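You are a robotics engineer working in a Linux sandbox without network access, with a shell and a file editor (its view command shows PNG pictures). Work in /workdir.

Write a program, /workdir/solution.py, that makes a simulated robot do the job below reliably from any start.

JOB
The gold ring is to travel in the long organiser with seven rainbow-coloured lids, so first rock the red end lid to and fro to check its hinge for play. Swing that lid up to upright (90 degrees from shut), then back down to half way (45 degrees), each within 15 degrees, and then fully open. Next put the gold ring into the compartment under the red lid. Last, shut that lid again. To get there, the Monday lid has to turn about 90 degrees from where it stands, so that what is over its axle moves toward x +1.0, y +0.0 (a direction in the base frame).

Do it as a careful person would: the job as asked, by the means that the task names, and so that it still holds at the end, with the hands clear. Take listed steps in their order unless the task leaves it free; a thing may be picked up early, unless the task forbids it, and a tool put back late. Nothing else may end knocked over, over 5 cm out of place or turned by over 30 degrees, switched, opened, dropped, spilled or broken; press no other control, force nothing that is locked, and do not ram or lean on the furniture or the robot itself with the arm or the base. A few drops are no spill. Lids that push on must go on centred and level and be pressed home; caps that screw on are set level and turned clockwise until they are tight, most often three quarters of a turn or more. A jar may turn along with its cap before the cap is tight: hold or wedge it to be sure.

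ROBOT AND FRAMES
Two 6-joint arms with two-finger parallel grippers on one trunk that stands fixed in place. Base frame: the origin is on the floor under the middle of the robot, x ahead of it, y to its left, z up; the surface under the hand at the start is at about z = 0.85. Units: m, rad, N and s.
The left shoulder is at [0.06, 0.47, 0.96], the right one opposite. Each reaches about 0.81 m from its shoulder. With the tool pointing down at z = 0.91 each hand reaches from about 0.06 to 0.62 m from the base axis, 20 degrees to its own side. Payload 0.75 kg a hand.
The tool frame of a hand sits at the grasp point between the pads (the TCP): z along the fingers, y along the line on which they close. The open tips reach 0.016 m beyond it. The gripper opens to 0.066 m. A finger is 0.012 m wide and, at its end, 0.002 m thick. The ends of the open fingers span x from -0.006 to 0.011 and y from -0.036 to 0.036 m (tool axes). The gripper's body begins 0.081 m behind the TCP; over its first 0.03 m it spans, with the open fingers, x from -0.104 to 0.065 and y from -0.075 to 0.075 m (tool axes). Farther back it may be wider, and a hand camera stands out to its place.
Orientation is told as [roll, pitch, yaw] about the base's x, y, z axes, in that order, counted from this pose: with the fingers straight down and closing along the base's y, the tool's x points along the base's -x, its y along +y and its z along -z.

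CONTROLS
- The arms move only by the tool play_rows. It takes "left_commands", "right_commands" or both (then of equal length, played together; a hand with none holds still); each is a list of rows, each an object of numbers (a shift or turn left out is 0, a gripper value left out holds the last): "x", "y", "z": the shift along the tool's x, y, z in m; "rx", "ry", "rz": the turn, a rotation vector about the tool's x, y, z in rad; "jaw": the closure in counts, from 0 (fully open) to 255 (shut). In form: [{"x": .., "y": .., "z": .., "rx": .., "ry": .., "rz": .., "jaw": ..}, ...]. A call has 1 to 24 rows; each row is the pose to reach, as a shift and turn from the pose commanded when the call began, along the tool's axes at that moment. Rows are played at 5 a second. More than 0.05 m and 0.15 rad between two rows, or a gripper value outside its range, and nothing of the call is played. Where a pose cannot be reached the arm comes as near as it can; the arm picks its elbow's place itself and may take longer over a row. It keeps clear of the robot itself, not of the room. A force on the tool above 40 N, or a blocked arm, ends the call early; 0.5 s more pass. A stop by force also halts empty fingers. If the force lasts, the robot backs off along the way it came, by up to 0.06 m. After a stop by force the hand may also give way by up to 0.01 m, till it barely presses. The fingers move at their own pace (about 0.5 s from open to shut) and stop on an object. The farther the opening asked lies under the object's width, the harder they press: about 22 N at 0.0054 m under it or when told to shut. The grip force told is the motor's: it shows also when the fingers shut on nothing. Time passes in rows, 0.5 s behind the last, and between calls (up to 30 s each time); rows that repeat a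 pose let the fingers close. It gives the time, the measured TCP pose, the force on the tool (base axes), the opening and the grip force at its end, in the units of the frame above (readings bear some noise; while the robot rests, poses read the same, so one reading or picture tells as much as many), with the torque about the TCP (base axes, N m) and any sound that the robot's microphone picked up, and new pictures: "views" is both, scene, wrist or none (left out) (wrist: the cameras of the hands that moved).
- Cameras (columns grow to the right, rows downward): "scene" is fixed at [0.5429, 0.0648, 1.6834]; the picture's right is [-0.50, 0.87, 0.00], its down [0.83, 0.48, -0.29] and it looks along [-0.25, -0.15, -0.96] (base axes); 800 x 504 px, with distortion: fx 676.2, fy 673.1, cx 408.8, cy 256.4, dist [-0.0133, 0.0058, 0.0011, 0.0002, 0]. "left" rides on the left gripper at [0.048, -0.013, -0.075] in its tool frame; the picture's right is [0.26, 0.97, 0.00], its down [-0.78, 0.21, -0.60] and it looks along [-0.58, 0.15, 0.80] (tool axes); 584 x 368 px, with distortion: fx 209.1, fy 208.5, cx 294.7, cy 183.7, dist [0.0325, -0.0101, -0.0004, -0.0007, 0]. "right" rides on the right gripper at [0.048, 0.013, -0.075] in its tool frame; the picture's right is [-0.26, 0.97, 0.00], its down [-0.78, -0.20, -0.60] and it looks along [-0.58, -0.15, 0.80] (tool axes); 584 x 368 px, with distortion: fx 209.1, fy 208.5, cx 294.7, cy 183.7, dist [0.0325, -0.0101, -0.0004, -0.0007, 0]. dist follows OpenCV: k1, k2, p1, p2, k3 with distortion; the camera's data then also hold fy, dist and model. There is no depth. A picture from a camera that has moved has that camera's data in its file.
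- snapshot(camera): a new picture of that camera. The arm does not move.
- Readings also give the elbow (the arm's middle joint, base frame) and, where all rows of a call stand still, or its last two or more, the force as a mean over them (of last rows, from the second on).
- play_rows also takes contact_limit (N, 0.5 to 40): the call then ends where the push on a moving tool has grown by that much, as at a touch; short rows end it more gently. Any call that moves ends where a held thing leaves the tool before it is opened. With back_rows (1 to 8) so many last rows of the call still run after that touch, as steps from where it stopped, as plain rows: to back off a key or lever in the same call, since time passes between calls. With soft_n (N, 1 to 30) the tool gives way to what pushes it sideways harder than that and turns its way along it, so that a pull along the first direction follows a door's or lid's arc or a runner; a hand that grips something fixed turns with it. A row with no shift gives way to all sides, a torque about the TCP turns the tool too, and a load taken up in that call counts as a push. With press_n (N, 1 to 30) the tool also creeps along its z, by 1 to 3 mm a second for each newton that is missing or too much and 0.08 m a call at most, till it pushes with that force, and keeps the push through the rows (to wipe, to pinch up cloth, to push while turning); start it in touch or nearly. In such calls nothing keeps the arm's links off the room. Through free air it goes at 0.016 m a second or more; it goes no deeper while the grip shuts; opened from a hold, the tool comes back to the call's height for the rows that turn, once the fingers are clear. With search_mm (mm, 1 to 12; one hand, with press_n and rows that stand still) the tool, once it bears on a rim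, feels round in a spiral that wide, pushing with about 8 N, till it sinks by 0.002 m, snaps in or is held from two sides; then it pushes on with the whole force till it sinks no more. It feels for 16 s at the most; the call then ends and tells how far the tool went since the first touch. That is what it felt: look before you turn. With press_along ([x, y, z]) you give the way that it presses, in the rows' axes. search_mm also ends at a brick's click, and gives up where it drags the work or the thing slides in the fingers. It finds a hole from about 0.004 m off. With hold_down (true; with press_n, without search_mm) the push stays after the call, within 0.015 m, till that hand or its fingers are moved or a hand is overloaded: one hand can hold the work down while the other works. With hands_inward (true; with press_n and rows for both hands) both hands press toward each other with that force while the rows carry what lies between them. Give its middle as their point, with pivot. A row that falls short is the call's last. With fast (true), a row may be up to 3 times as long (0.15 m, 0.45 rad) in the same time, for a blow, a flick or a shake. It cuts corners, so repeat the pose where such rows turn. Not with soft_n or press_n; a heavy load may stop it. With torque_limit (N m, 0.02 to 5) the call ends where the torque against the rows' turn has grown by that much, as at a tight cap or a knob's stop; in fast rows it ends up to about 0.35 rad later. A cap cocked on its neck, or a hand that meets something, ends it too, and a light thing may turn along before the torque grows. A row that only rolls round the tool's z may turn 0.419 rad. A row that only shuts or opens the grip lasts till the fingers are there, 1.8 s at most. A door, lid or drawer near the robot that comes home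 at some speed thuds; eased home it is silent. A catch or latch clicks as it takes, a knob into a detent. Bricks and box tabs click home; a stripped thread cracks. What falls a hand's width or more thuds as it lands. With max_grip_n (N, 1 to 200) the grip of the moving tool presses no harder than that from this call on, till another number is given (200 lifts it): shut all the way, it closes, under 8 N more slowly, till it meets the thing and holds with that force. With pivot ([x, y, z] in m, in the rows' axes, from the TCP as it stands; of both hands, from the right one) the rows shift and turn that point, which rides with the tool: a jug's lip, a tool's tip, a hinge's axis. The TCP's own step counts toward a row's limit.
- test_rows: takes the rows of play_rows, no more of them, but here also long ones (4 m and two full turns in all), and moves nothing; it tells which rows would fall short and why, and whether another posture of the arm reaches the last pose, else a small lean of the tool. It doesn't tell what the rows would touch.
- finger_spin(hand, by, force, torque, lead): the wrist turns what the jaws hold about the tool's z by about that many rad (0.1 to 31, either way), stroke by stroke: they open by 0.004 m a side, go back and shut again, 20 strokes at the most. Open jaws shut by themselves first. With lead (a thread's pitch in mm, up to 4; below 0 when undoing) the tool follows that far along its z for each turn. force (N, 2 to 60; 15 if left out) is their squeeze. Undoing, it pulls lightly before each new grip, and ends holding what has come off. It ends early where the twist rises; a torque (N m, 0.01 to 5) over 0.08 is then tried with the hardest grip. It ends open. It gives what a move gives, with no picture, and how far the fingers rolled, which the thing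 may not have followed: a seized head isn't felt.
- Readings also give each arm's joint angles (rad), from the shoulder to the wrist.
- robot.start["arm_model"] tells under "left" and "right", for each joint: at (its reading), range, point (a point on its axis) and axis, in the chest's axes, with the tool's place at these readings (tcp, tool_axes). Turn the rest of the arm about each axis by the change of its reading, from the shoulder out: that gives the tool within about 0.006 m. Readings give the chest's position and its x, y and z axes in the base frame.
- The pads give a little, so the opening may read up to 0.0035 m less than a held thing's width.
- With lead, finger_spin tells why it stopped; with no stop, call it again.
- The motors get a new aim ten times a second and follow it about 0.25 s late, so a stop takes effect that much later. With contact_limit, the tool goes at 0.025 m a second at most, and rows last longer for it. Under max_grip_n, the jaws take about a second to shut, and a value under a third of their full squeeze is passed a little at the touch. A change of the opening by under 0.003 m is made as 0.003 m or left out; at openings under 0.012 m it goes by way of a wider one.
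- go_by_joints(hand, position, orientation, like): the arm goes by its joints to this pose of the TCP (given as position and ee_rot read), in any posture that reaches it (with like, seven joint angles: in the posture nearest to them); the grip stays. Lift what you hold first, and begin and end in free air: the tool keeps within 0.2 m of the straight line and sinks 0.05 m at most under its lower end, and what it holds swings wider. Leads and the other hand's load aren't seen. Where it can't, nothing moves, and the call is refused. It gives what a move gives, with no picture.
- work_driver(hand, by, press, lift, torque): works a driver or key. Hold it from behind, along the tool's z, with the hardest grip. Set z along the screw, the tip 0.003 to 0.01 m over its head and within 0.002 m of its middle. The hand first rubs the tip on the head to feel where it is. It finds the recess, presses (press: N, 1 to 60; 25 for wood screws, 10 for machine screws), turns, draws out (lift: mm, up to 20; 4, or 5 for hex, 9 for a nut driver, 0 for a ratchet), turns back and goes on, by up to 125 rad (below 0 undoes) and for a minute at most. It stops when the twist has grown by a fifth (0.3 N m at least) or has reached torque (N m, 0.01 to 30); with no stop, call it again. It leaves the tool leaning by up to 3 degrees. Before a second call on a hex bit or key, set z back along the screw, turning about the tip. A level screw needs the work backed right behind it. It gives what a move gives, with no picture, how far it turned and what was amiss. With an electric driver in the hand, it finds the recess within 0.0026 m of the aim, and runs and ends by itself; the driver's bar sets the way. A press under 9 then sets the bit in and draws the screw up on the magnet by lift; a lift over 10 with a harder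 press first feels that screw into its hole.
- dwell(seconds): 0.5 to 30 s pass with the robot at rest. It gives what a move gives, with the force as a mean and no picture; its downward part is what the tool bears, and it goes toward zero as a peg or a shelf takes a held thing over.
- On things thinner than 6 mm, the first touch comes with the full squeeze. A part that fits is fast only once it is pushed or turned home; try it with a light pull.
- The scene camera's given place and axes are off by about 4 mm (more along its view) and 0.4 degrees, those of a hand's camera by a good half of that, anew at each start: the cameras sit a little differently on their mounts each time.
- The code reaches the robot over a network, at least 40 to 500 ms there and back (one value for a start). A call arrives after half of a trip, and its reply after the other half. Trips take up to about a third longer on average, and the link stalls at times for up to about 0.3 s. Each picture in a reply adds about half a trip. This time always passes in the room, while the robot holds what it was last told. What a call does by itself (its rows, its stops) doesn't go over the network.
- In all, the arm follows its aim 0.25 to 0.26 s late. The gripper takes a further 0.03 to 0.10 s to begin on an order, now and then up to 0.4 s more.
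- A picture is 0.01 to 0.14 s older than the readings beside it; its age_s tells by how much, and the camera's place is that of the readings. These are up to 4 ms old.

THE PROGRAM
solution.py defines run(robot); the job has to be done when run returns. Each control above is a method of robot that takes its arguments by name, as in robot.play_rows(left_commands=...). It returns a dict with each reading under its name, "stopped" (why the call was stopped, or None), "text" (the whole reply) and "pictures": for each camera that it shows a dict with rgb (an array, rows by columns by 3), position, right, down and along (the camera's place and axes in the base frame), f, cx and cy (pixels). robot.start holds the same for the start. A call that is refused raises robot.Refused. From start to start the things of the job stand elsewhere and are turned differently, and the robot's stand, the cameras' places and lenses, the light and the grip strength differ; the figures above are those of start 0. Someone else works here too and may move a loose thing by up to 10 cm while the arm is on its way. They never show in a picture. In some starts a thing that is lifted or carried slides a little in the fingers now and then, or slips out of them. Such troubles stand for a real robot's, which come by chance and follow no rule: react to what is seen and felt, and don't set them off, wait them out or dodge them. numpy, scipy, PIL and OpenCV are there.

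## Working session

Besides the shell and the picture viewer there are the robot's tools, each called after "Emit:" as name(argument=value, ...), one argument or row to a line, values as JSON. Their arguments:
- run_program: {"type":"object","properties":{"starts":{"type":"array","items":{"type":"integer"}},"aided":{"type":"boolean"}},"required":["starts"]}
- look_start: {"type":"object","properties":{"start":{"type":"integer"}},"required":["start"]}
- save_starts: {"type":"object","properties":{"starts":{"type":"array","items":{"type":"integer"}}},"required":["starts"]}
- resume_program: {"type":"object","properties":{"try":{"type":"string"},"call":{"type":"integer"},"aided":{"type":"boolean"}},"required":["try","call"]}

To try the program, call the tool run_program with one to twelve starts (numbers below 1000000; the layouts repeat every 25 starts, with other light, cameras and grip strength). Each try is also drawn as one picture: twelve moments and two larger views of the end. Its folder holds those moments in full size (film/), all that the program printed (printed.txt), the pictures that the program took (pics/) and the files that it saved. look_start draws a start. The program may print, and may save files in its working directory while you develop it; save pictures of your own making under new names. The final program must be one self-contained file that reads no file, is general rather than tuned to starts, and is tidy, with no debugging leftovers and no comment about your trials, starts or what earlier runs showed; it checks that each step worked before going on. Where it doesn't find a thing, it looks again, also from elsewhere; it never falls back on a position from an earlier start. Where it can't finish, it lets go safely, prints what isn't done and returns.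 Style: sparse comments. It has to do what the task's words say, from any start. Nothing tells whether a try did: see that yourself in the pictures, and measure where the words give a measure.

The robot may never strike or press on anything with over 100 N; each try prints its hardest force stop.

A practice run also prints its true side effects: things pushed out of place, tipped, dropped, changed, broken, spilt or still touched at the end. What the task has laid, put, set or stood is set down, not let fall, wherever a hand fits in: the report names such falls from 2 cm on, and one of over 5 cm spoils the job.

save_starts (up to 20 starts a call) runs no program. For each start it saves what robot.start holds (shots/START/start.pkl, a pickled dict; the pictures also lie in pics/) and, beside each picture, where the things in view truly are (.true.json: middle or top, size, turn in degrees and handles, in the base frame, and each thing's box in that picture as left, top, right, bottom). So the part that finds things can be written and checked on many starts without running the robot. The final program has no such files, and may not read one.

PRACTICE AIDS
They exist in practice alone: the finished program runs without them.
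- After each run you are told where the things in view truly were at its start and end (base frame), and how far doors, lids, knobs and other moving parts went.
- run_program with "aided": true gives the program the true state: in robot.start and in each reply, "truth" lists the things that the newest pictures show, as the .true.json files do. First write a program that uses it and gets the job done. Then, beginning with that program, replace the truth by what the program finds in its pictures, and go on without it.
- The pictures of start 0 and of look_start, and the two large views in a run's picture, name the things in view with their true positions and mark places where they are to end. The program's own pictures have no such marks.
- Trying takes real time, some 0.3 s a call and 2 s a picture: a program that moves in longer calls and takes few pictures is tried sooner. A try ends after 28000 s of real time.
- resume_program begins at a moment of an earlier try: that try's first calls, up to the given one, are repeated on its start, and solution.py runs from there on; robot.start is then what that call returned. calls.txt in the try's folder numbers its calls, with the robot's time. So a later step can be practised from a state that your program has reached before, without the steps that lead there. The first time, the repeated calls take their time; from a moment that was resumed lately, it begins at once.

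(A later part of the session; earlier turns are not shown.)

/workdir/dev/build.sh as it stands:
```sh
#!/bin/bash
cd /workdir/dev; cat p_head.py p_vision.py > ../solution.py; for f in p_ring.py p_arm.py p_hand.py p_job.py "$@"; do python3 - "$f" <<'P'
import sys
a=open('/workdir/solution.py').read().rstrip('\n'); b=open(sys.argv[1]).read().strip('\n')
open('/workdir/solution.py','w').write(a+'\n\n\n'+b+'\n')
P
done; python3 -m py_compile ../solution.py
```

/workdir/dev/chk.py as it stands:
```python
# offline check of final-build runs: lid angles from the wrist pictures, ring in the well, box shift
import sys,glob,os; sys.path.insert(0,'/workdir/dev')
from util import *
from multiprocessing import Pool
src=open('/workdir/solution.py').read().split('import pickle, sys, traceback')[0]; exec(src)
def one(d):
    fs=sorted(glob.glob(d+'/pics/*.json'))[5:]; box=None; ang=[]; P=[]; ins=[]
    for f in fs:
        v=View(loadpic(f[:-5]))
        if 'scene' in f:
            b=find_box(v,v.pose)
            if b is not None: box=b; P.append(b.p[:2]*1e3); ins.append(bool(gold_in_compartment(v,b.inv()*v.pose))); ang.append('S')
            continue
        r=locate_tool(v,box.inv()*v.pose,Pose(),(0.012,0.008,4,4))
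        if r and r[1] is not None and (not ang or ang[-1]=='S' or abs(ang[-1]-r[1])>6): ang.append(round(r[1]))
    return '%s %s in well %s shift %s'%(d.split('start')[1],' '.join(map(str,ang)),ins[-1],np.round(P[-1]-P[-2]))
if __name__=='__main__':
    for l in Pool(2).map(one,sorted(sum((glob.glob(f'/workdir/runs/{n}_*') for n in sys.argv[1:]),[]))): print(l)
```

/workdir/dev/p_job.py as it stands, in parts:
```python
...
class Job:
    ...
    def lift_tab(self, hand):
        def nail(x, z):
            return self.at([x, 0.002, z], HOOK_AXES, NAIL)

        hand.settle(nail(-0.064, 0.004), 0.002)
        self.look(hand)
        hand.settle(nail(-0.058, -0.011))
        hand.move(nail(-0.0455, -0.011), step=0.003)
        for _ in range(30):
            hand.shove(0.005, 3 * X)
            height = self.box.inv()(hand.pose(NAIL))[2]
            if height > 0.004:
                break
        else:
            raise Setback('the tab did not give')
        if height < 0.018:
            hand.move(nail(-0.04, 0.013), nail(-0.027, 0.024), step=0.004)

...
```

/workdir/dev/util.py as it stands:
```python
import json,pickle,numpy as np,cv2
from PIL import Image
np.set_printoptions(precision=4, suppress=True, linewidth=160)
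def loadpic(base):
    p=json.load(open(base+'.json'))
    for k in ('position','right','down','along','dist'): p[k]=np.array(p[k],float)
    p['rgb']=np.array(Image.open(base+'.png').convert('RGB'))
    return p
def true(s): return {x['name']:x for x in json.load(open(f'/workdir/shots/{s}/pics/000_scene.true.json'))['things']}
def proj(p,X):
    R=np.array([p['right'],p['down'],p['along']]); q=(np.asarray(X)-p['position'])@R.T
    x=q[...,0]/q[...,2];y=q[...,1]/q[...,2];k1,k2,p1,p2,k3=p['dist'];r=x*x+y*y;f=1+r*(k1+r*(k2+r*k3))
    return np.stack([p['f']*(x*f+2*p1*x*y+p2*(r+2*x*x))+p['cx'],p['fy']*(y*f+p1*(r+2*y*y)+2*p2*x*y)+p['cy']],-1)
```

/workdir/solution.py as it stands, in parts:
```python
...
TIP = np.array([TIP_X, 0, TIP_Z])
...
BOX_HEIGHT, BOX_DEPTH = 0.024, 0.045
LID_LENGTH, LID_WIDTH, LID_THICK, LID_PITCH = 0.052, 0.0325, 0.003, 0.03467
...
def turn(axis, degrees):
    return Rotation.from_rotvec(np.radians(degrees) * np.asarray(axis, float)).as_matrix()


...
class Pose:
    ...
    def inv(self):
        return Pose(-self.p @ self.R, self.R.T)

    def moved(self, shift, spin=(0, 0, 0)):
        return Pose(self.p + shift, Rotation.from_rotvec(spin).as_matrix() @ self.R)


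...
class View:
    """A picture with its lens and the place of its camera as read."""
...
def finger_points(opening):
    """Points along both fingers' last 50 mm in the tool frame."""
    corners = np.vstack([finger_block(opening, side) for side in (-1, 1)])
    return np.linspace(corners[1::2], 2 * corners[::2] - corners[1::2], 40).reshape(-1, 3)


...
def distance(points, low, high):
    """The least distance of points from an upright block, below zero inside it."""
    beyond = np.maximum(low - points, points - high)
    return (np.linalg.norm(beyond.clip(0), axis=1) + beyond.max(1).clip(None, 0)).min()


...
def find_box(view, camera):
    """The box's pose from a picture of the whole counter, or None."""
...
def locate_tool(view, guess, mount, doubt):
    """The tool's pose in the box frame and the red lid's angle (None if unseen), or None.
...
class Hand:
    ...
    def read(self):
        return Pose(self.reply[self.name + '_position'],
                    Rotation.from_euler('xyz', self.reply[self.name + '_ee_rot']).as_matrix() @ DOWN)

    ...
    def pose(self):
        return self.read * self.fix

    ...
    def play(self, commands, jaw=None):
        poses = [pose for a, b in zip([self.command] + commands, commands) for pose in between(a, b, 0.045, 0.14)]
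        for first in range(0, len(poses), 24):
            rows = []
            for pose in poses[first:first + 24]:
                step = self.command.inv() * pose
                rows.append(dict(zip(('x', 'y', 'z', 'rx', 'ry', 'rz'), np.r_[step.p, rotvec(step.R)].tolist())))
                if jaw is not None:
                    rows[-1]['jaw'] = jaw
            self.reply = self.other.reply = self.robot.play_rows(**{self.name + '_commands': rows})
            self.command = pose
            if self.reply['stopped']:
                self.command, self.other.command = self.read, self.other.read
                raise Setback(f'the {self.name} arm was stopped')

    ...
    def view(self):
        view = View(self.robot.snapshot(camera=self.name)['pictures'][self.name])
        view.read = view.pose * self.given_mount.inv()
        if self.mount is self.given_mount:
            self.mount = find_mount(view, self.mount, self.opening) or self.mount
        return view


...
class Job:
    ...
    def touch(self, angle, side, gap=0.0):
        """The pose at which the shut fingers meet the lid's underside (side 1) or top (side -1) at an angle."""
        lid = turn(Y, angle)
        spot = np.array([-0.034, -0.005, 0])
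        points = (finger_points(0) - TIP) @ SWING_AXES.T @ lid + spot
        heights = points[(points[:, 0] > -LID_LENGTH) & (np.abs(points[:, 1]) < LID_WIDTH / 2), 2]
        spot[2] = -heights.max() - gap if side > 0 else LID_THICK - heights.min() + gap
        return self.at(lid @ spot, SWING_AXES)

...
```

```bash
cd /workdir/dev; OMP_NUM_THREADS=1 python chk.py 051; cp ../solution.py final_051.py; cat > m2.py <<'E'
import sys,glob,os; sys.path.insert(0,'/workdir/dev')
from util import *
src=open('/workdir/solution.py').read().split('import pickle, sys, traceback')[0]; exec(src)
np.set_printoptions(precision=0)
for d in sys.argv[1:]:
    box=None; print(d)
    for f in sorted(glob.glob(f'/workdir/runs/{d}/pics/*.json'))[5:]:
        v=View(loadpic(f[:-5])); n=os.path.basename(f)[:-5]
        if 'scene' in f:
            b=find_box(v,v.pose); box=b or box; print(n,'box',box.p[:2]*1e3,end=' | '); continue
        r=locate_tool(v,box.inv()*v.pose,Pose(),(0.012,0.008,4,4))
        if r: print(n,((v.pose*r[0].inv()).p-box.p)[:2]*1e3,r[1] and round(r[1]),end=' | ')
    print()
E
python m2.py 051_start4019 051_start4021; sed -n 14,48p ../runs/051_start4019/calls.txt | cut -c1-40 | sed 's/play_rows/p/;s/snapshot/S/' | tr '\n' ';'
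```

```text
4012 S S 1 51 92 48 118 S 124 108 117 123 S 117 5 in well True shift [-0. -0.]
4013 S S 0 7 1 65 90 48 119 S 116 S 119 5 in well True shift [ 2. -0.]
4014 S S 0 6 65 84 40 118 S 118 S 121 10 1 in well True shift [0. 0.]
4015 S S 0 66 89 46 119 S 119 55 116 S 120 5 in well True shift [ 1. -0.]
4016 S S 0 52 84 44 119 S 119 S 121 12 0 in well True shift [3. 0.]
4017 S S 0 69 92 44 117 S 116 S 121 7 0 in well True shift [2. 0.]
4018 S S 0 59 90 46 117 S 117 S 121 11 0 in well True shift [-2.  0.]
4019 S S 0 S 70 91 43 119 S 120 S 119 11 1 in well True shift [1. 0.]
4020 S S 1 7 0 57 87 47 118 S 122 S 121 12 0 in well True shift [-0. -0.]
4021 S S -1 7 0 41 90 42 118 S 115 S 121 7 0 in well True shift [3. 0.]
4022 S S 0 7 1 59 92 48 118 S 121 S 122 10 1 in well True shift [ 0. -0.]
4023 S S 0 57 89 48 118 S 121 S 121 12 0 in well True shift [ 1. -0.]
051_start4019
006_scene box [459.  18.] | 007_scene box [459.  18.] | 010_right [ 3. -8.] 0 | 022_left [-13.  -8.] 0 | 024_left [-12.  -9.] 6 | 030_left [-16. -13.] 0 | 054_scene box [461.  20.] | 056_right [ 2. -8.] 70 | 060_right [  5. -15.] 71 | 068_right [  7. -14.] 91 | 075_right [  4. -13.] 43 | 079_right [  4. -13.] 43 | 088_right [ 10. -13.] 119 | 090_scene box [464.  22.] | 117_left [ -6. -10.] 120 | 119_left [ -7. -10.] 121 | 131_left [-5. -9.] 121 | 134_scene box [465.  23.] | 137_left [-6. -9.] 119 | 140_left [ -6. -10.] 120 | 147_left [-8. -9.] 11 | 159_right [  7. -17.] 1 | 161_right [  7. -16.] 1 | 
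051_start4021
006_scene box [460. -89.] | 007_scene box [460. -89.] | 009_right [-12.   2.] -1 | 012_right [-11.   2.] 0 | 022_left [-3.  8.] 7 | 025_left [-5.  9.] 0 | 048_left [-3. 10.] 41 | 055_right [-8. 12.] 40 | 070_right [-10.  24.] 90 | 073_right [-9. 24.] 91 | 085_right [-11.  24.] 42 | 089_right [-11.  24.] 42 | 096_right [-6. 35.] 118 | 098_right [-6. 35.] 118 | 101_scene box [466. -64.] | 105_right [-1. -2.] 115 | 110_right [-2.  0.] 118 | 113_right [-2.  1.] 113 | 120_right [-5. -0.] 117 | 122_right [-4. -1.] 117 | 130_right [-1. -1.] 117 | 133_scene box [468. -64.] | 136_left [-7. -1.] 121 | 144_left [-8.  0.] 7 | 154_right [-12.   8.] 0 | 
14 20.7 s p;15 21.7 s p;16 23.1 s p;17 27.4 s p;18 27.6 s S;19 29.1 s p;20 29.4 s S;21 31.3 s p;22 32.4 s p;23 33.6 s p;24 34.8 s p;25 35.1 s S;26 36.6 s p;27 38.4 s p;28 39.4 s p;29 40.4 s p;30 41.5 s p;31 42.5 s p;32 43.5 s p;33 44.5 s p;34 45.5 s p;35 46.5 s p;36 47.5 s p;37 48.5 s p;38 49.5 s p;39 50.4 s p;40 51.4 s p;41 52.4 s p;42 53.9 s p;43 57.7 s p;44 61.3 s p;45 61.6 s S;46 66.1 s p;47 66.4 s S;48 68.3 s p;
```

```bash
cd /workdir/dev; ./build.sh x_debug.py; python sm.py 031 | cut -c1-60; python sm.py 040 | cut -c1-60; python sm.py 041 | cut -c1-60
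```

```text
1000 ll popF 24 homeF 17l Fmax 29 el 1.12 ['m90.0', 'm44.8',
1001 ll popF 23 homeF 14l Fmax 34 el 1.01 ['m92.7', 'm46.4',
1002 rr popF 17 homeF 14r Fmax 35 el 1.06 ['m88.0', 'm44.5',
1003 rr popF 19 homeF 14r Fmax 35 el 1.07 ['m89.1', 'm47.7',
1004 rr popF 23 homeF 23r Fmax 32 el 1.08 ['m88.2', 'm44.8',
1005 rlllll popF 19 homeF 0 Fmax 31 el 1.36 ['m89.0', 'm43.9
1006 nrr popF 17 homeF 14l Fmax 31 el 1.00 ['m90.6', 'm49.0'
1007 rr popF 16 homeF 16l Fmax 32 el 1.10 ['m89.4', 'm44.9',
1008 ll popF 20 homeF 13l Fmax 32 el 1.17 ['m91.3', 'm47.7',
1009 ll popF 16 homeF 15l Fmax 28 el 0.99 ['m91.2', 'm46.1',
1010 rr popF 23 homeF 24r Fmax 34 el 1.10 ['m89.9', 'm45.0',
1011 rr popF 14 homeF 22r Fmax 29 el 1.10 ['m88.9', 'm47.7',
1005 rl popF 19 homeF 16l Fmax 31 el 1.06 ['m90.2', 'm44.9',
2004 rr popF 17 homeF 14l Fmax 29 el 1.17 ['m89.6', 'm49.6',
2010 rr popF 15 homeF 11r Fmax 30 el 1.09 ['m89.2', 'm45.5',
2014 ll popF 17 homeF 18l Fmax 36 el 1.10 ['m90.3', 'm42.8',
2017 ll popF 13 homeF 12l Fmax 32 el 1.02 ['m90.6', 'm45.2',
2032 rr popF 20 homeF 20l Fmax 32 el 1.11 ['m88.7', 'm44.9',
2036 rr popF 17 homeF 17r Fmax 30 el 1.11 ['m89.7', 'm44.9',
2046 rr popF 18 homeF 16l Fmax 29 el 1.08 ['m91.4', 'm45.4',
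2017 ll popF 15 homeF 10l Fmax 33 el 1.00 ['m93.5', 'm47.2',
3012 rr popF 22 homeF 19r Fmax 32 el 0.97 ['m85.0', 'm41.5',
3013 rr popF 13 homeF 12r Fmax 30 el 1.11 ['m88.7', 'm46.2',
3015 rr popF 16 homeF 14r Fmax 35 el 0.99 ['m92.0', 'm45.9',
3016 ll popF 16 homeF 18l Fmax 34 el 1.10 ['m90.6', 'm42.5',
3017 ll popF 18 homeF 15l Fmax 33 el 0.99 ['m92.1', 'm43.2',
3018 rr popF 19 homeF 17l Fmax 30 el 1.03 ['m93.5', 'm45.4',
```

Emit:
run_program(
  starts=[4019,4021],
  aided=true,
)

```text
start 4019: the program ran to its end; ended at 210 s after 134 calls; force stops 0; side effects: none; picture: runs/052_start4019/film.png
truly, at the start (base frame, m): Monday lid middle [0.427, 0.014, 0.876], turned to -0.0 degrees (shut 0.0, open 120.0); gold ring middle [0.318, 0.017, 0.853], turned -172.0 degrees; Monday compartment top [0.43, 0.014, 0.853], turned -90.0 degrees; Saturday lid middle [0.427, -0.159, 0.876], turned to -0.0 degrees (shut 0.0, open 120.0); Friday lid middle [0.427, -0.125, 0.876], turned to -0.0 degrees (shut 0.0, open 120.0); Sunday lid middle [0.427, -0.194, 0.876], turned to -0.0 degrees (shut 0.0, open 120.0); Thursday lid middle [0.427, -0.09, 0.876], turned to -0.0 degrees (shut 0.0, open 120.0); Wednesday lid middle [0.427, -0.055, 0.876], turned to -0.0 degrees (shut 0.0, open 120.0); weekly pill organiser middle [0.43, -0.09, 0.862], turned -90.0 degrees; Tuesday lid middle [0.427, -0.021, 0.876], turned to -0.0 degrees (shut 0.0, open 120.0); travel bottle cap middle [0.56, 0.23, 0.968], turned -80.0 degrees; travel bottle middle [0.56, 0.23, 0.911], turned -80.0 degrees; mixing cup middle [0.55, 0.12, 0.885], turned -90.0 degrees; sponge middle [0.57, -0.31, 0.866]; hand wash bottle pump middle [0.665, 0.13, 1.009], slid to -0.0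 (shut 0.0, open 0.012); measuring jug middle [0.58, 0.38, 0.922], turned 110.0 degrees
truly, at the end (base frame, m): Monday lid middle [0.431, 0.017, 0.876], turned to -0.0 degrees (shut 0.0, open 120.0); Monday compartment top [0.434, 0.017, 0.853], turned -91.0 degrees; Sunday lid middle [0.428, -0.19, 0.876], turned to -0.0 degrees (shut 0.0, open 120.0); Saturday lid middle [0.428, -0.156, 0.876], turned to -0.0 degrees (shut 0.0, open 120.0); Friday lid middle [0.429, -0.121, 0.876], turned to -0.0 degrees (shut 0.0, open 120.0); Thursday lid middle [0.429, -0.087, 0.876], turned to -0.0 degrees (shut 0.0, open 120.0); travel bottle cap middle [0.56, 0.23, 0.968], turned -80.0 degrees; weekly pill organiser middle [0.432, -0.087, 0.862], turned -91.0 degrees; Wednesday lid middle [0.43, -0.052, 0.876], turned to -0.0 degrees (shut 0.0, open 120.0); travel bottle middle [0.56, 0.23, 0.911], turned -80.0 degrees; sponge middle [0.57, -0.31, 0.866]; measuring jug middle [0.58, 0.38, 0.922], turned 110.0 degrees; Tuesday lid middle [0.43, -0.017, 0.876], turned to -0.0 degrees (shut 0.0, open 120.0); mixing cup middle [0.55, 0.12, 0.885], turned -90.0 degrees; lavender oil bottle cap middle [0.68, 0.23, 0.963], turned -90.0 degrees
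truly, parts that move: Monday lid turns from 0 (shut) to 120 (open) degrees: -0 at the start, -0 to 120 on the way, -0 at the end; Saturday lid turns from 0 (shut) to 120 (open) degrees: -0 at the start, -0 to -0 on the way, -0 at the end; Friday lid turns from 0 (shut) to 120 (open) degrees: -0 at the start, -0 to -0 on the way, -0 at the end; Sunday lid turns from 0 (shut) to 120 (open) degrees: -0 at the start, -0 to -0 on the way, -0 at the end; Thursday lid turns from 0 (shut) to 120 (open) degrees: -0 at the start, -0 to -0 on the way, -0 at the end; Wednesday lid turns from 0 (shut) to 120 (open) degrees: -0 at the start, -0 to -0 on the way, -0 at the end; Tuesday lid turns from 0 (shut) to 120 (open) degrees: -0 at the start, -0 to -0 on the way, -0 at the end; hand wash bottle pump slides from 0 (shut) to 12 (open) mm: -0 at the start, -0 to -0 on the way, -0 at the end
Done.

start 4021: the program ran to its end; ended at 207 s after 125 calls; force stops 0; side effects: none; picture: runs/052_start4021/film.png
truly, at the start (base frame, m): Monday lid middle [0.427, -0.086, 0.876], turned to -0.0 degrees (shut 0.0, open 120.0); gold ring middle [0.319, -0.088, 0.853], turned -134.0 degrees; Monday compartment top [0.43, -0.086, 0.853], turned -90.0 degrees; Saturday lid middle [0.427, -0.259, 0.876], turned to -0.0 degrees (shut 0.0, open 120.0); Friday lid middle [0.427, -0.225, 0.876], turned to -0.0 degrees (shut 0.0, open 120.0); Sunday lid middle [0.427, -0.294, 0.876], turned to -0.0 degrees (shut 0.0, open 120.0); Thursday lid middle [0.427, -0.19, 0.876], turned to -0.0 degrees (shut 0.0, open 120.0); Wednesday lid middle [0.427, -0.155, 0.876], turned to -0.0 degrees (shut 0.0, open 120.0); weekly pill organiser middle [0.43, -0.19, 0.862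], turned -90.0 degrees; Tuesday lid middle [0.427, -0.121, 0.876], turned to -0.0 degrees (shut 0.0, open 120.0); travel bottle cap middle [0.56, 0.13, 0.968], turned -80.0 degrees; mixing cup middle [0.55, 0.02, 0.885], turned -90.0 degrees; travel bottle middle [0.56, 0.13, 0.911], turned -80.0 degrees; sponge middle [0.57, -0.41, 0.866]; hand wash bottle pump middle [0.665, 0.03, 1.009], slid to -0.0 (shut 0.0, open 0.012); vitamin caplet middle [0.643, -0.145, 0.857], turned -90.0 degrees
truly, at the end (base frame, m): Monday lid middle [0.438, -0.071, 0.876], turned to 0.0 degrees (shut 0.0, open 120.0); gold ring middle [0.444, -0.07, 0.856], turned -139.0 degrees; Monday compartment top [0.442, -0.071, 0.853], turned -92.0 degrees; Sunday lid middle [0.431, -0.278, 0.876], turned to -0.0 degrees (shut 0.0, open 120.0); Saturday lid middle [0.433, -0.244, 0.876], turned to -0.0 degrees (shut 0.0, open 120.0); Friday lid middle [0.434, -0.209, 0.876], turned to -0.0 degrees (shut 0.0, open 120.0); Thursday lid middle [0.435, -0.175, 0.876], turned to -0.0 degrees (shut 0.0, open 120.0); weekly pill organiser middle [0.438, -0.175, 0.862], turned -92.0 degrees; Wednesday lid middle [0.436, -0.14, 0.876], turned to -0.0 degrees (shut 0.0, open 120.0); Tuesday lid middle [0.437, -0.106, 0.876], turned to -0.0 degrees (shut 0.0, open 120.0); travel bottle cap middle [0.56, 0.13, 0.968], turned -80.0 degrees; measuring jug middle [0.58, 0.28, 0.922], turned 110.0 degrees; travel bottle middle [0.56, 0.13, 0.911], turned -80.0 degrees; sponge middle [0.57, -0.41, 0.866]
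truly, parts that move: Monday lid turns from 0 (shut) to 120 (open) degrees: -0 at the start, -0 to 120 on the way, 0 at the end; Saturday lid turns from 0 (shut) to 120 (open) degrees: -0 at the start, -0 to -0 on the way, -0 at the end; Friday lid turns from 0 (shut) to 120 (open) degrees: -0 at the start, -0 to -0 on the way, -0 at the end; Sunday lid turns from 0 (shut) to 120 (open) degrees: -0 at the start, -0 to -0 on the way, -0 at the end; Thursday lid turns from 0 (shut) to 120 (open) degrees: -0 at the start, -0 to -0 on the way, -0 at the end; Wednesday lid turns from 0 (shut) to 120 (open) degrees: -0 at the start, -0 to -0 on the way, -0 at the end; Tuesday lid turns from 0 (shut) to 120 (open) degrees: -0 at the start, -0 to -0 on the way, -0 at the end; hand wash bottle pump slides from 0 (shut) to 12 (open) mm: -0 at the start, -0 to -0 on the way, -0 at the end
Done.
```

```bash
cd /workdir; ./dev/build.sh; python dev/sm.py 052; sed -n '/== lift_tab/,/== swing/p' runs/052_start4019/log.txt | cut -c1-110 | head -34; sed -n '/== swing/,/plan/p' runs/052_start4021/log.txt | cut -c1-130 | head -32
```

```text
4019 ll popF 32 homeF 20l Fmax 33 el 1.08 [92.7, 45.9, 120.0] drag(4,3) ring(2,-3,856) clicks 1 ['pop61', '[94] look FAILED'] Done.
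4021 rr popF 15 homeF 11l Fmax 30 el 1.08 [91.1, 45.5, 120.0] drag(12,14) ring(1,2,856) clicks 1 ['pop42'] Done.
[21] == lift_tab ['left']
[22]    l move err [ 0.2 -1.   4. ] F [-9.5 11.5  5.1] el 1.89
[23]    l move err [ 0.3 -0.5  2.4] F [ 3.  -2.   6.8] el 1.90
[24]    l move err [-0.9  0.3 -1.3] F [-0.4 -1.8  5.3] el 1.90
[25] look d [ 4.  -1.1  0.4] [0.4 0.4 1. ] ang 0.2 T -0.0 [0.454, 0.016, 0.875] (-90.0, 1) ([0.318, 0.017, 0.8
[26]    l move err [-1.7  0.4 -1.2] F [-9.9  8.3  6.1] el 1.90
[27]    l move err [-0.4  0.7 -1.6] F [-12.4   9.5   5.5] el 1.90
[28]    l move err [0.7 0.6 1.8] F [ -1.2   0.8 -10.7] el 1.90
[29]    l move err [ 1.6  0.3 -0.9] F [-7.7 10.9  5.2] el 1.89
[30]    l move err [-3.2 -1.2  0.1] F [-20.7  18.5   9.1] el 1.86
[31]    l shove [388.6  10.2 899.5] F [-6.2  3.9 -1. ]
[32]    l shove [389.1  11.6 898.5] F [ 0.3 -2.7 -5.1]
[33]    l shove [389.6  13.2 896.6] F [ 0.8 -1.3 -8.6]
[34]    l shove [390.   13.9 898.3] F [  0.7  -1.5 -10.2]
[35]    l shove [390.   14.3 902.5] F [-0.5  0.2 -8.7]
[36]    l shove [389.9  14.3 907.7] F [ 1.  -1.8 -9.2]
[37]    l shove [389.9  14.9 908.1] F [ -1.1  -0.8 -12.2]
[38]    l shove [390.1  15.3 908.3] F [  1.8  -0.6 -14.4]
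[39]    l shove [390.4  15.1 908.5] F [  2.   -2.7 -18.4]
[40]    l shove [390.5  15.2 908.6] F [  3.1  -5.1 -20.7]
[41]    l shove [390.8  15.2 908.6] F [  3.9  -4.3 -23.2]
[42]    l shove [390.7  15.3 908.6] F [  5.3  -6.4 -27.3]
[43]    l shove [390.8  15.3 908.6] F [  3.7  -6.  -28.7]
[44]    l shove [390.8  15.2 908.5] F [  3.9  -5.2 -30.9]
[45]    l shove [391.   15.1 908.9] F [  5.1  -6.  -31.8]
[46]    l shove [398.2  10.5 957. ] F [-1.  -0.6 -9.1]
[47]    l move err [-0.9 -0.3  1.7] F [ 11.3 -12.6  -6.3] el 1.98
[48] look d [ 1.2 -0.3  0.7] [-0.  -0.2 -0.4] ang 61.5 T 60.8 [0.452, 0.017, 0.875] (-90.0, 0) ([0.318, 0.017,
[49]    r move err [-2.7  2.8  1.2] F [-0.6 -0.9 -9.4] el 1.59
[50]    l move err [-1.4  3.2  5.5] F [ 2.  -0.2 -8.8] el 1.92
[51]    r grip 0.0 -> 0.0
[52]    r move err [-0.5 -1.6  0.6] F [12.6 11.3 -7.5] el 1.98
[53] look d [-22.    0.3   1.5] [3.5 0.1 1.4] ang 61.2 T 60.8 [0.452, 0.017, 0.874] (-90.0, 0) ([0.318, 0.017,
[54]    r move err [ 1.4 -0.6  0.4] F [-10.9  -9.1   4.6] el 1.89
[47] == swing [1, 88, 6]
[48]    r move err [0.7 0.2 3.6] F [ 2.  -0.1  6. ] el 2.10
[49]    r move err [1.5 0.9 3.4] F [0.  2.  7.5] el 2.10
[50]    r move err [1.5 0.7 3.3] F [2.8 3.2 8.2] el 2.10
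[51]    r move err [1.  0.4 3.3] F [ 0.4  1.4 11.4] el 2.10
[52]    r move err [ 1.4 -0.2  1.3] F [ -7.7 -10.2   8.3] el 2.03
[53]    r move err [-0.3 -0.7 -8.2] F [-12.8  -7.6   3.7] el 1.90
[54]    r move err [-1.7 -1.   1.9] F [11.9  9.2 -5.9] el 2.00
[55]    r move err [-1.4 -2.1  1.5] F [11.  10.1 -5.7] el 2.10
[56] look d [  0.1 -10.    0. ] [-0.3  0.2  0.1] ang 90.5 T 91.1 [0.458, -0.073, 0.874] (-91.0, 0) ([0.319, -0.088, 0.853], 0)
[57]    r move err [-1.5 -0.  -5.7] F [-9.6 -8.2  3.5] el 2.08
[58] look d [-0.1  0.4 -0.4] [-0.4  0.2 -0. ] ang 90.4 T 91.1 [0.458, -0.073, 0.874] (-91.0, 0) ([0.319, -0.088, 0.853], 0)
[58] == swing [-1, 45, 7]
[59]    r move err [-2.2 -1.5 -9.2] F [-12.   -6.9   4.2] el 1.84
[60]    r move err [ 0.6 -0.5  2.1] F [-1.3 -0.1 -8.2] el 1.83
[61]    r move err [-1.2  2.  -4. ] F [-11.   -9.6   3.1] el 1.76
[62]    r move err [-2.8 -0.3 -3.4] F [11.7  9.1 -8.1] el 1.77
[63]    r move err [0.4 0.7 1.5] F [ 0.8  0.9 -6.4] el 1.76
[64]    r move err [-0.3 -1.   1.8] F [13.7  9.5 -6.1] el 1.92
[65]    r move err [ 0.4 -1.4  1.9] F [13.1 10.5 -5.1] el 1.97
[66]    r move err [ 1.3 -0.8  3.3] F [11.1  9.1 -5.3] el 2.08
[67] look d [ 0.8 -1.2  0.3] [ 0.4 -0.4 -0.5] ang 45.1 T 45.5 [0.456, -0.072, 0.874] (-90.0, 0) ([0.319, -0.088, 0.853], 0)
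[68]    r grip 0.0 -> 0.0
[69]    r move err [ 0.7 -0.8 -0.1] F [-8.6 -8.7  3.5] el 2.07
[70] look d [-0.3  0.4 -0. ] [-0.  -0.3  0.1] ang 44.9 T 45.5 [0.456, -0.072, 0.874] (-90.0, 0) ([0.319, -0.088, 0.853], 0)
[70] == swing [1, 120, 4]
[71]    r move err [ 1.5 -1.4  1.7] F [ -8.6 -10.5   3.7] el 2.07
[72]    r move err [-0.1 -1.  -0.4] F [ -8.6 -10.3   2.6] el 2.00
[73]    r move err [ 0.5 -0.8 -0.9] F [-12.9  -8.4   3.8] el 1.81
[74]    r move err [ 0.5 -1.3  1.7] F [12.3 10.2 -5.4] el 1.90
[75]    r move err [-0.3  2.1  2.9] F [12.9  7.  -4.4] el 2.07
[76] look d [-5.1 -2.5 -0.1] [-0.1  0.5  1.9] ang 117.9 T 120.0 [0.464, -0.071, 0.874] (-92.0, 0) ([0.319, -0.088, 0.853], 0)
```

```bash
cd /workdir; cmp solution.py dev/final_051.py && echo same; cd dev; cat > m3.py <<'E'
exec(open('/workdir/solution.py').read())
j=Job.__new__(Job); j.box=Pose()
def room(pose):
    P=pose(finger_points(0))
    lo=distance(P,[-LID_LENGTH,-6.5*LID_PITCH,-1],[0,-0.0184,LID_THICK])
    rim=distance(P,[-BOX_DEPTH,-0.02,-1],[0,0.0185,0])
    return lo*1e3,rim*1e3
for a in (33,38,42,45,50,60):
    s=j.touch(a,1,0.007)
    print(a,'tip',np.round(s(TIP)*1e3,1),'aside %.1f %.1f'%room(s.moved([0,-0.028,0])),'start %.1f %.1f'%room(s),'touch %.1f %.1f'%room(j.touch(a,1)))
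E
python m3.py; grep -n -B3 -A4 "look FAILED" ../runs/052_start4019/log.txt | cut -c1-120
```

```text
same
33 tip [-40.2  -5.    0.5] aside -3.8 9.7 start -0.7 -0.8 touch 4.7 5.1
38 tip [-39.7  -5.    4.4] aside 0.0 11.1 start 2.8 3.0 touch 8.1 8.5
42 tip [-39.1  -5.    7.4] aside 3.1 12.8 start 5.7 6.1 touch 10.7 11.3
45 tip [-38.4  -5.    9.7] aside 5.4 14.0 start 7.9 8.4 touch 12.7 13.3
50 tip [-36.8  -5.   13.5] aside 9.1 16.6 start 11.5 12.1 touch 15.8 16.6
60 tip [-32.5  -5.   20.5] aside 16.1 22.2 start 18.3 19.1 touch 21.6 22.6
100-[91] == put_ring ['left']
101-[92]    l move err [ 2.5  1.9 -0.1] F [ 1.9 -1.5  5.7] el 1.43
102-[93]    l move err [ 0.2  1.  -0.7] F [-14.9  13.9  -0.8] el 1.42
103:[94] look FAILED T 120.0 [0.456, 0.019, 0.874] (-91.0, 0) ([0.417, 0.048, 0.894], 21)
104-[95]    l move err [-0.7  0.9 -1.6] F [ 0.4  0.  -9.1] el 1.41
105-[96] look d [-1.2  4.6  1.1] [-3.2  2.6 -1.9] ang 120.8 T 120.0 [0.456, 0.019, 0.874] (-91.0, 0) ([0.401, 0.033, 0.9
106-[97]    l move err [ 1.5  3.4 -0.6] F [-16.9  14.9  -0.5] el 1.24
107-[98] look d [ 0.8  1.  -1.1] [-0.1  0.4 -0.4] ang 120.1 T 120.0 [0.456, 0.019, 0.874] (-91.0, 0) ([0.436, 0.022, 0.8
```

```bash
cd /workdir/dev; python - <<'E'
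import glob,re
best={}
for f in glob.glob('/workdir/runs/*/log.txt'):
    sec='';pop=0
    for l in open(f):
        m=re.search(r'== (\w+)',l)
        if m: sec=m[1]
        m=re.search(r'F \[(.*?)\]',l)
        if m and sec=='lift_tab' and 'shove' in l: pop=max(pop,-float(m[1].split()[2]))
    s=int(f.split('start')[1].split('/')[0])
    if pop: best.setdefault(s,[]).append(round(pop))
v=sorted((max(x),s) for s,x in best.items()); print(len(v),[a for a,_ in v]); print(v[-4:])
E
cat > m3.py <<'E'
src=open('/workdir/solution.py').read()
for r in ('0.034','0.038','0.040'):
    exec(src.replace('spot = np.array([-0.034, -0.005, 0])','spot = np.array([-%s, -0.005, 0])'%r))
    j=Job.__new__(Job); j.box=Pose()
    def room(pose):
        return distance(pose(finger_points(0)),[-LID_LENGTH,-6.5*LID_PITCH,-1],[0,-0.0184,LID_THICK])*1e3
    print(r,' | '.join('%d: %.1f %.1f'%(a,room(j.touch(a,1,0.007).moved([0,-0.028,0])),room(j.touch(a,1,0.007))) for a in (33,38,42,45,50)))
    out=[]
    for side,angs in ((1,(42,60,90,120)),(-1,(90,70,45))):
        for a in angs:
            P=j.touch(a,side)(finger_points(0))@turn(Y,a); k=(P[:,0]>-LID_LENGTH)&(abs(P[:,1])<LID_WIDTH/2); Q=P[k]
            c=Q[Q[:,2].argmax() if side>0 else Q[:,2].argmin()]; out.append('%+d@%d r%.0f y%.0f'%(side,a,-c[0]*1e3,c[1]*1e3))
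    print('   ',out)
E
python m3.py
```

```text
75 [12, 13, 13, 14, 14, 14, 14, 15, 15, 15, 16, 16, 16, 16, 16, 16, 16, 16, 17, 17, 17, 17, 17, 17, 17, 18, 18, 18, 18, 18, 19, 19, 19, 19, 19, 19, 19, 19, 19, 20, 20, 20, 20, 20, 20, 20, 21, 21, 21, 21, 21, 22, 22, 23, 23, 23, 23, 23, 23, 23, 23, 23, 24, 24, 24, 24, 24, 25, 25, 25, 26, 27, 27, 30, 32]
[(27, 18), (27, 230), (30, 244), (32, 4019)]
0.034 33: -3.8 -0.7 | 38: 0.0 2.8 | 42: 3.1 5.7 | 45: 5.4 7.9 | 50: 9.1 11.5
    ['+1@42 r41 y-16', '+1@60 r44 y-16', '+1@90 r35 y-7', '+1@120 r35 y-9', '-1@90 r51 y-15', '-1@70 r43 y-16', '-1@45 r49 y-16']
0.038 33: -1.6 1.2 | 38: 2.5 5.1 | 42: 5.8 8.3 | 45: 8.2 10.6 | 50: 12.2 14.5
    ['+1@42 r45 y-16', '+1@60 r48 y-16', '+1@90 r39 y-7', '+1@120 r39 y-9', '-1@90 r51 y-16', '-1@70 r47 y-16', '-1@45 r52 y-15']
0.040 33: -0.5 2.2 | 38: 3.7 6.3 | 42: 7.1 9.6 | 45: 9.6 12.0 | 50: 13.7 15.9
    ['+1@42 r47 y-16', '+1@60 r50 y-16', '+1@90 r41 y-7', '+1@120 r41 y-9', '-1@90 r51 y-14', '-1@70 r49 y-16', '-1@45 r52 y-13']
```

```bash
cd /workdir/dev; python - <<'E'
s=open('p_job.py').read()
for a,b in (("spot = np.array([-0.034, -0.005, 0])","spot = np.array([-0.038 if side > 0 else -0.034, -0.005, 0])"),
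            ("nail(-0.04, 0.013), nail(-0.027, 0.024), step=0.004)","nail(-0.04, 0.013), nail(-0.024, 0.029), step=0.004)")):
    assert s.count(a)==1; s=s.replace(a,b)
open('p_job.py','w').write(s)
E
./build.sh; awk 'length>120 {print FILENAME": "FNR}' ../solution.py; cp ../solution.py final_053.py; diff final_051.py ../solution.py
```

```text
754c754
<             hand.move(nail(-0.04, 0.013), nail(-0.027, 0.024), step=0.004)
---
>             hand.move(nail(-0.04, 0.013), nail(-0.024, 0.029), step=0.004)
759c759
<         spot = np.array([-0.034, -0.005, 0])
---
>         spot = np.array([-0.038 if side > 0 else -0.034, -0.005, 0])
```

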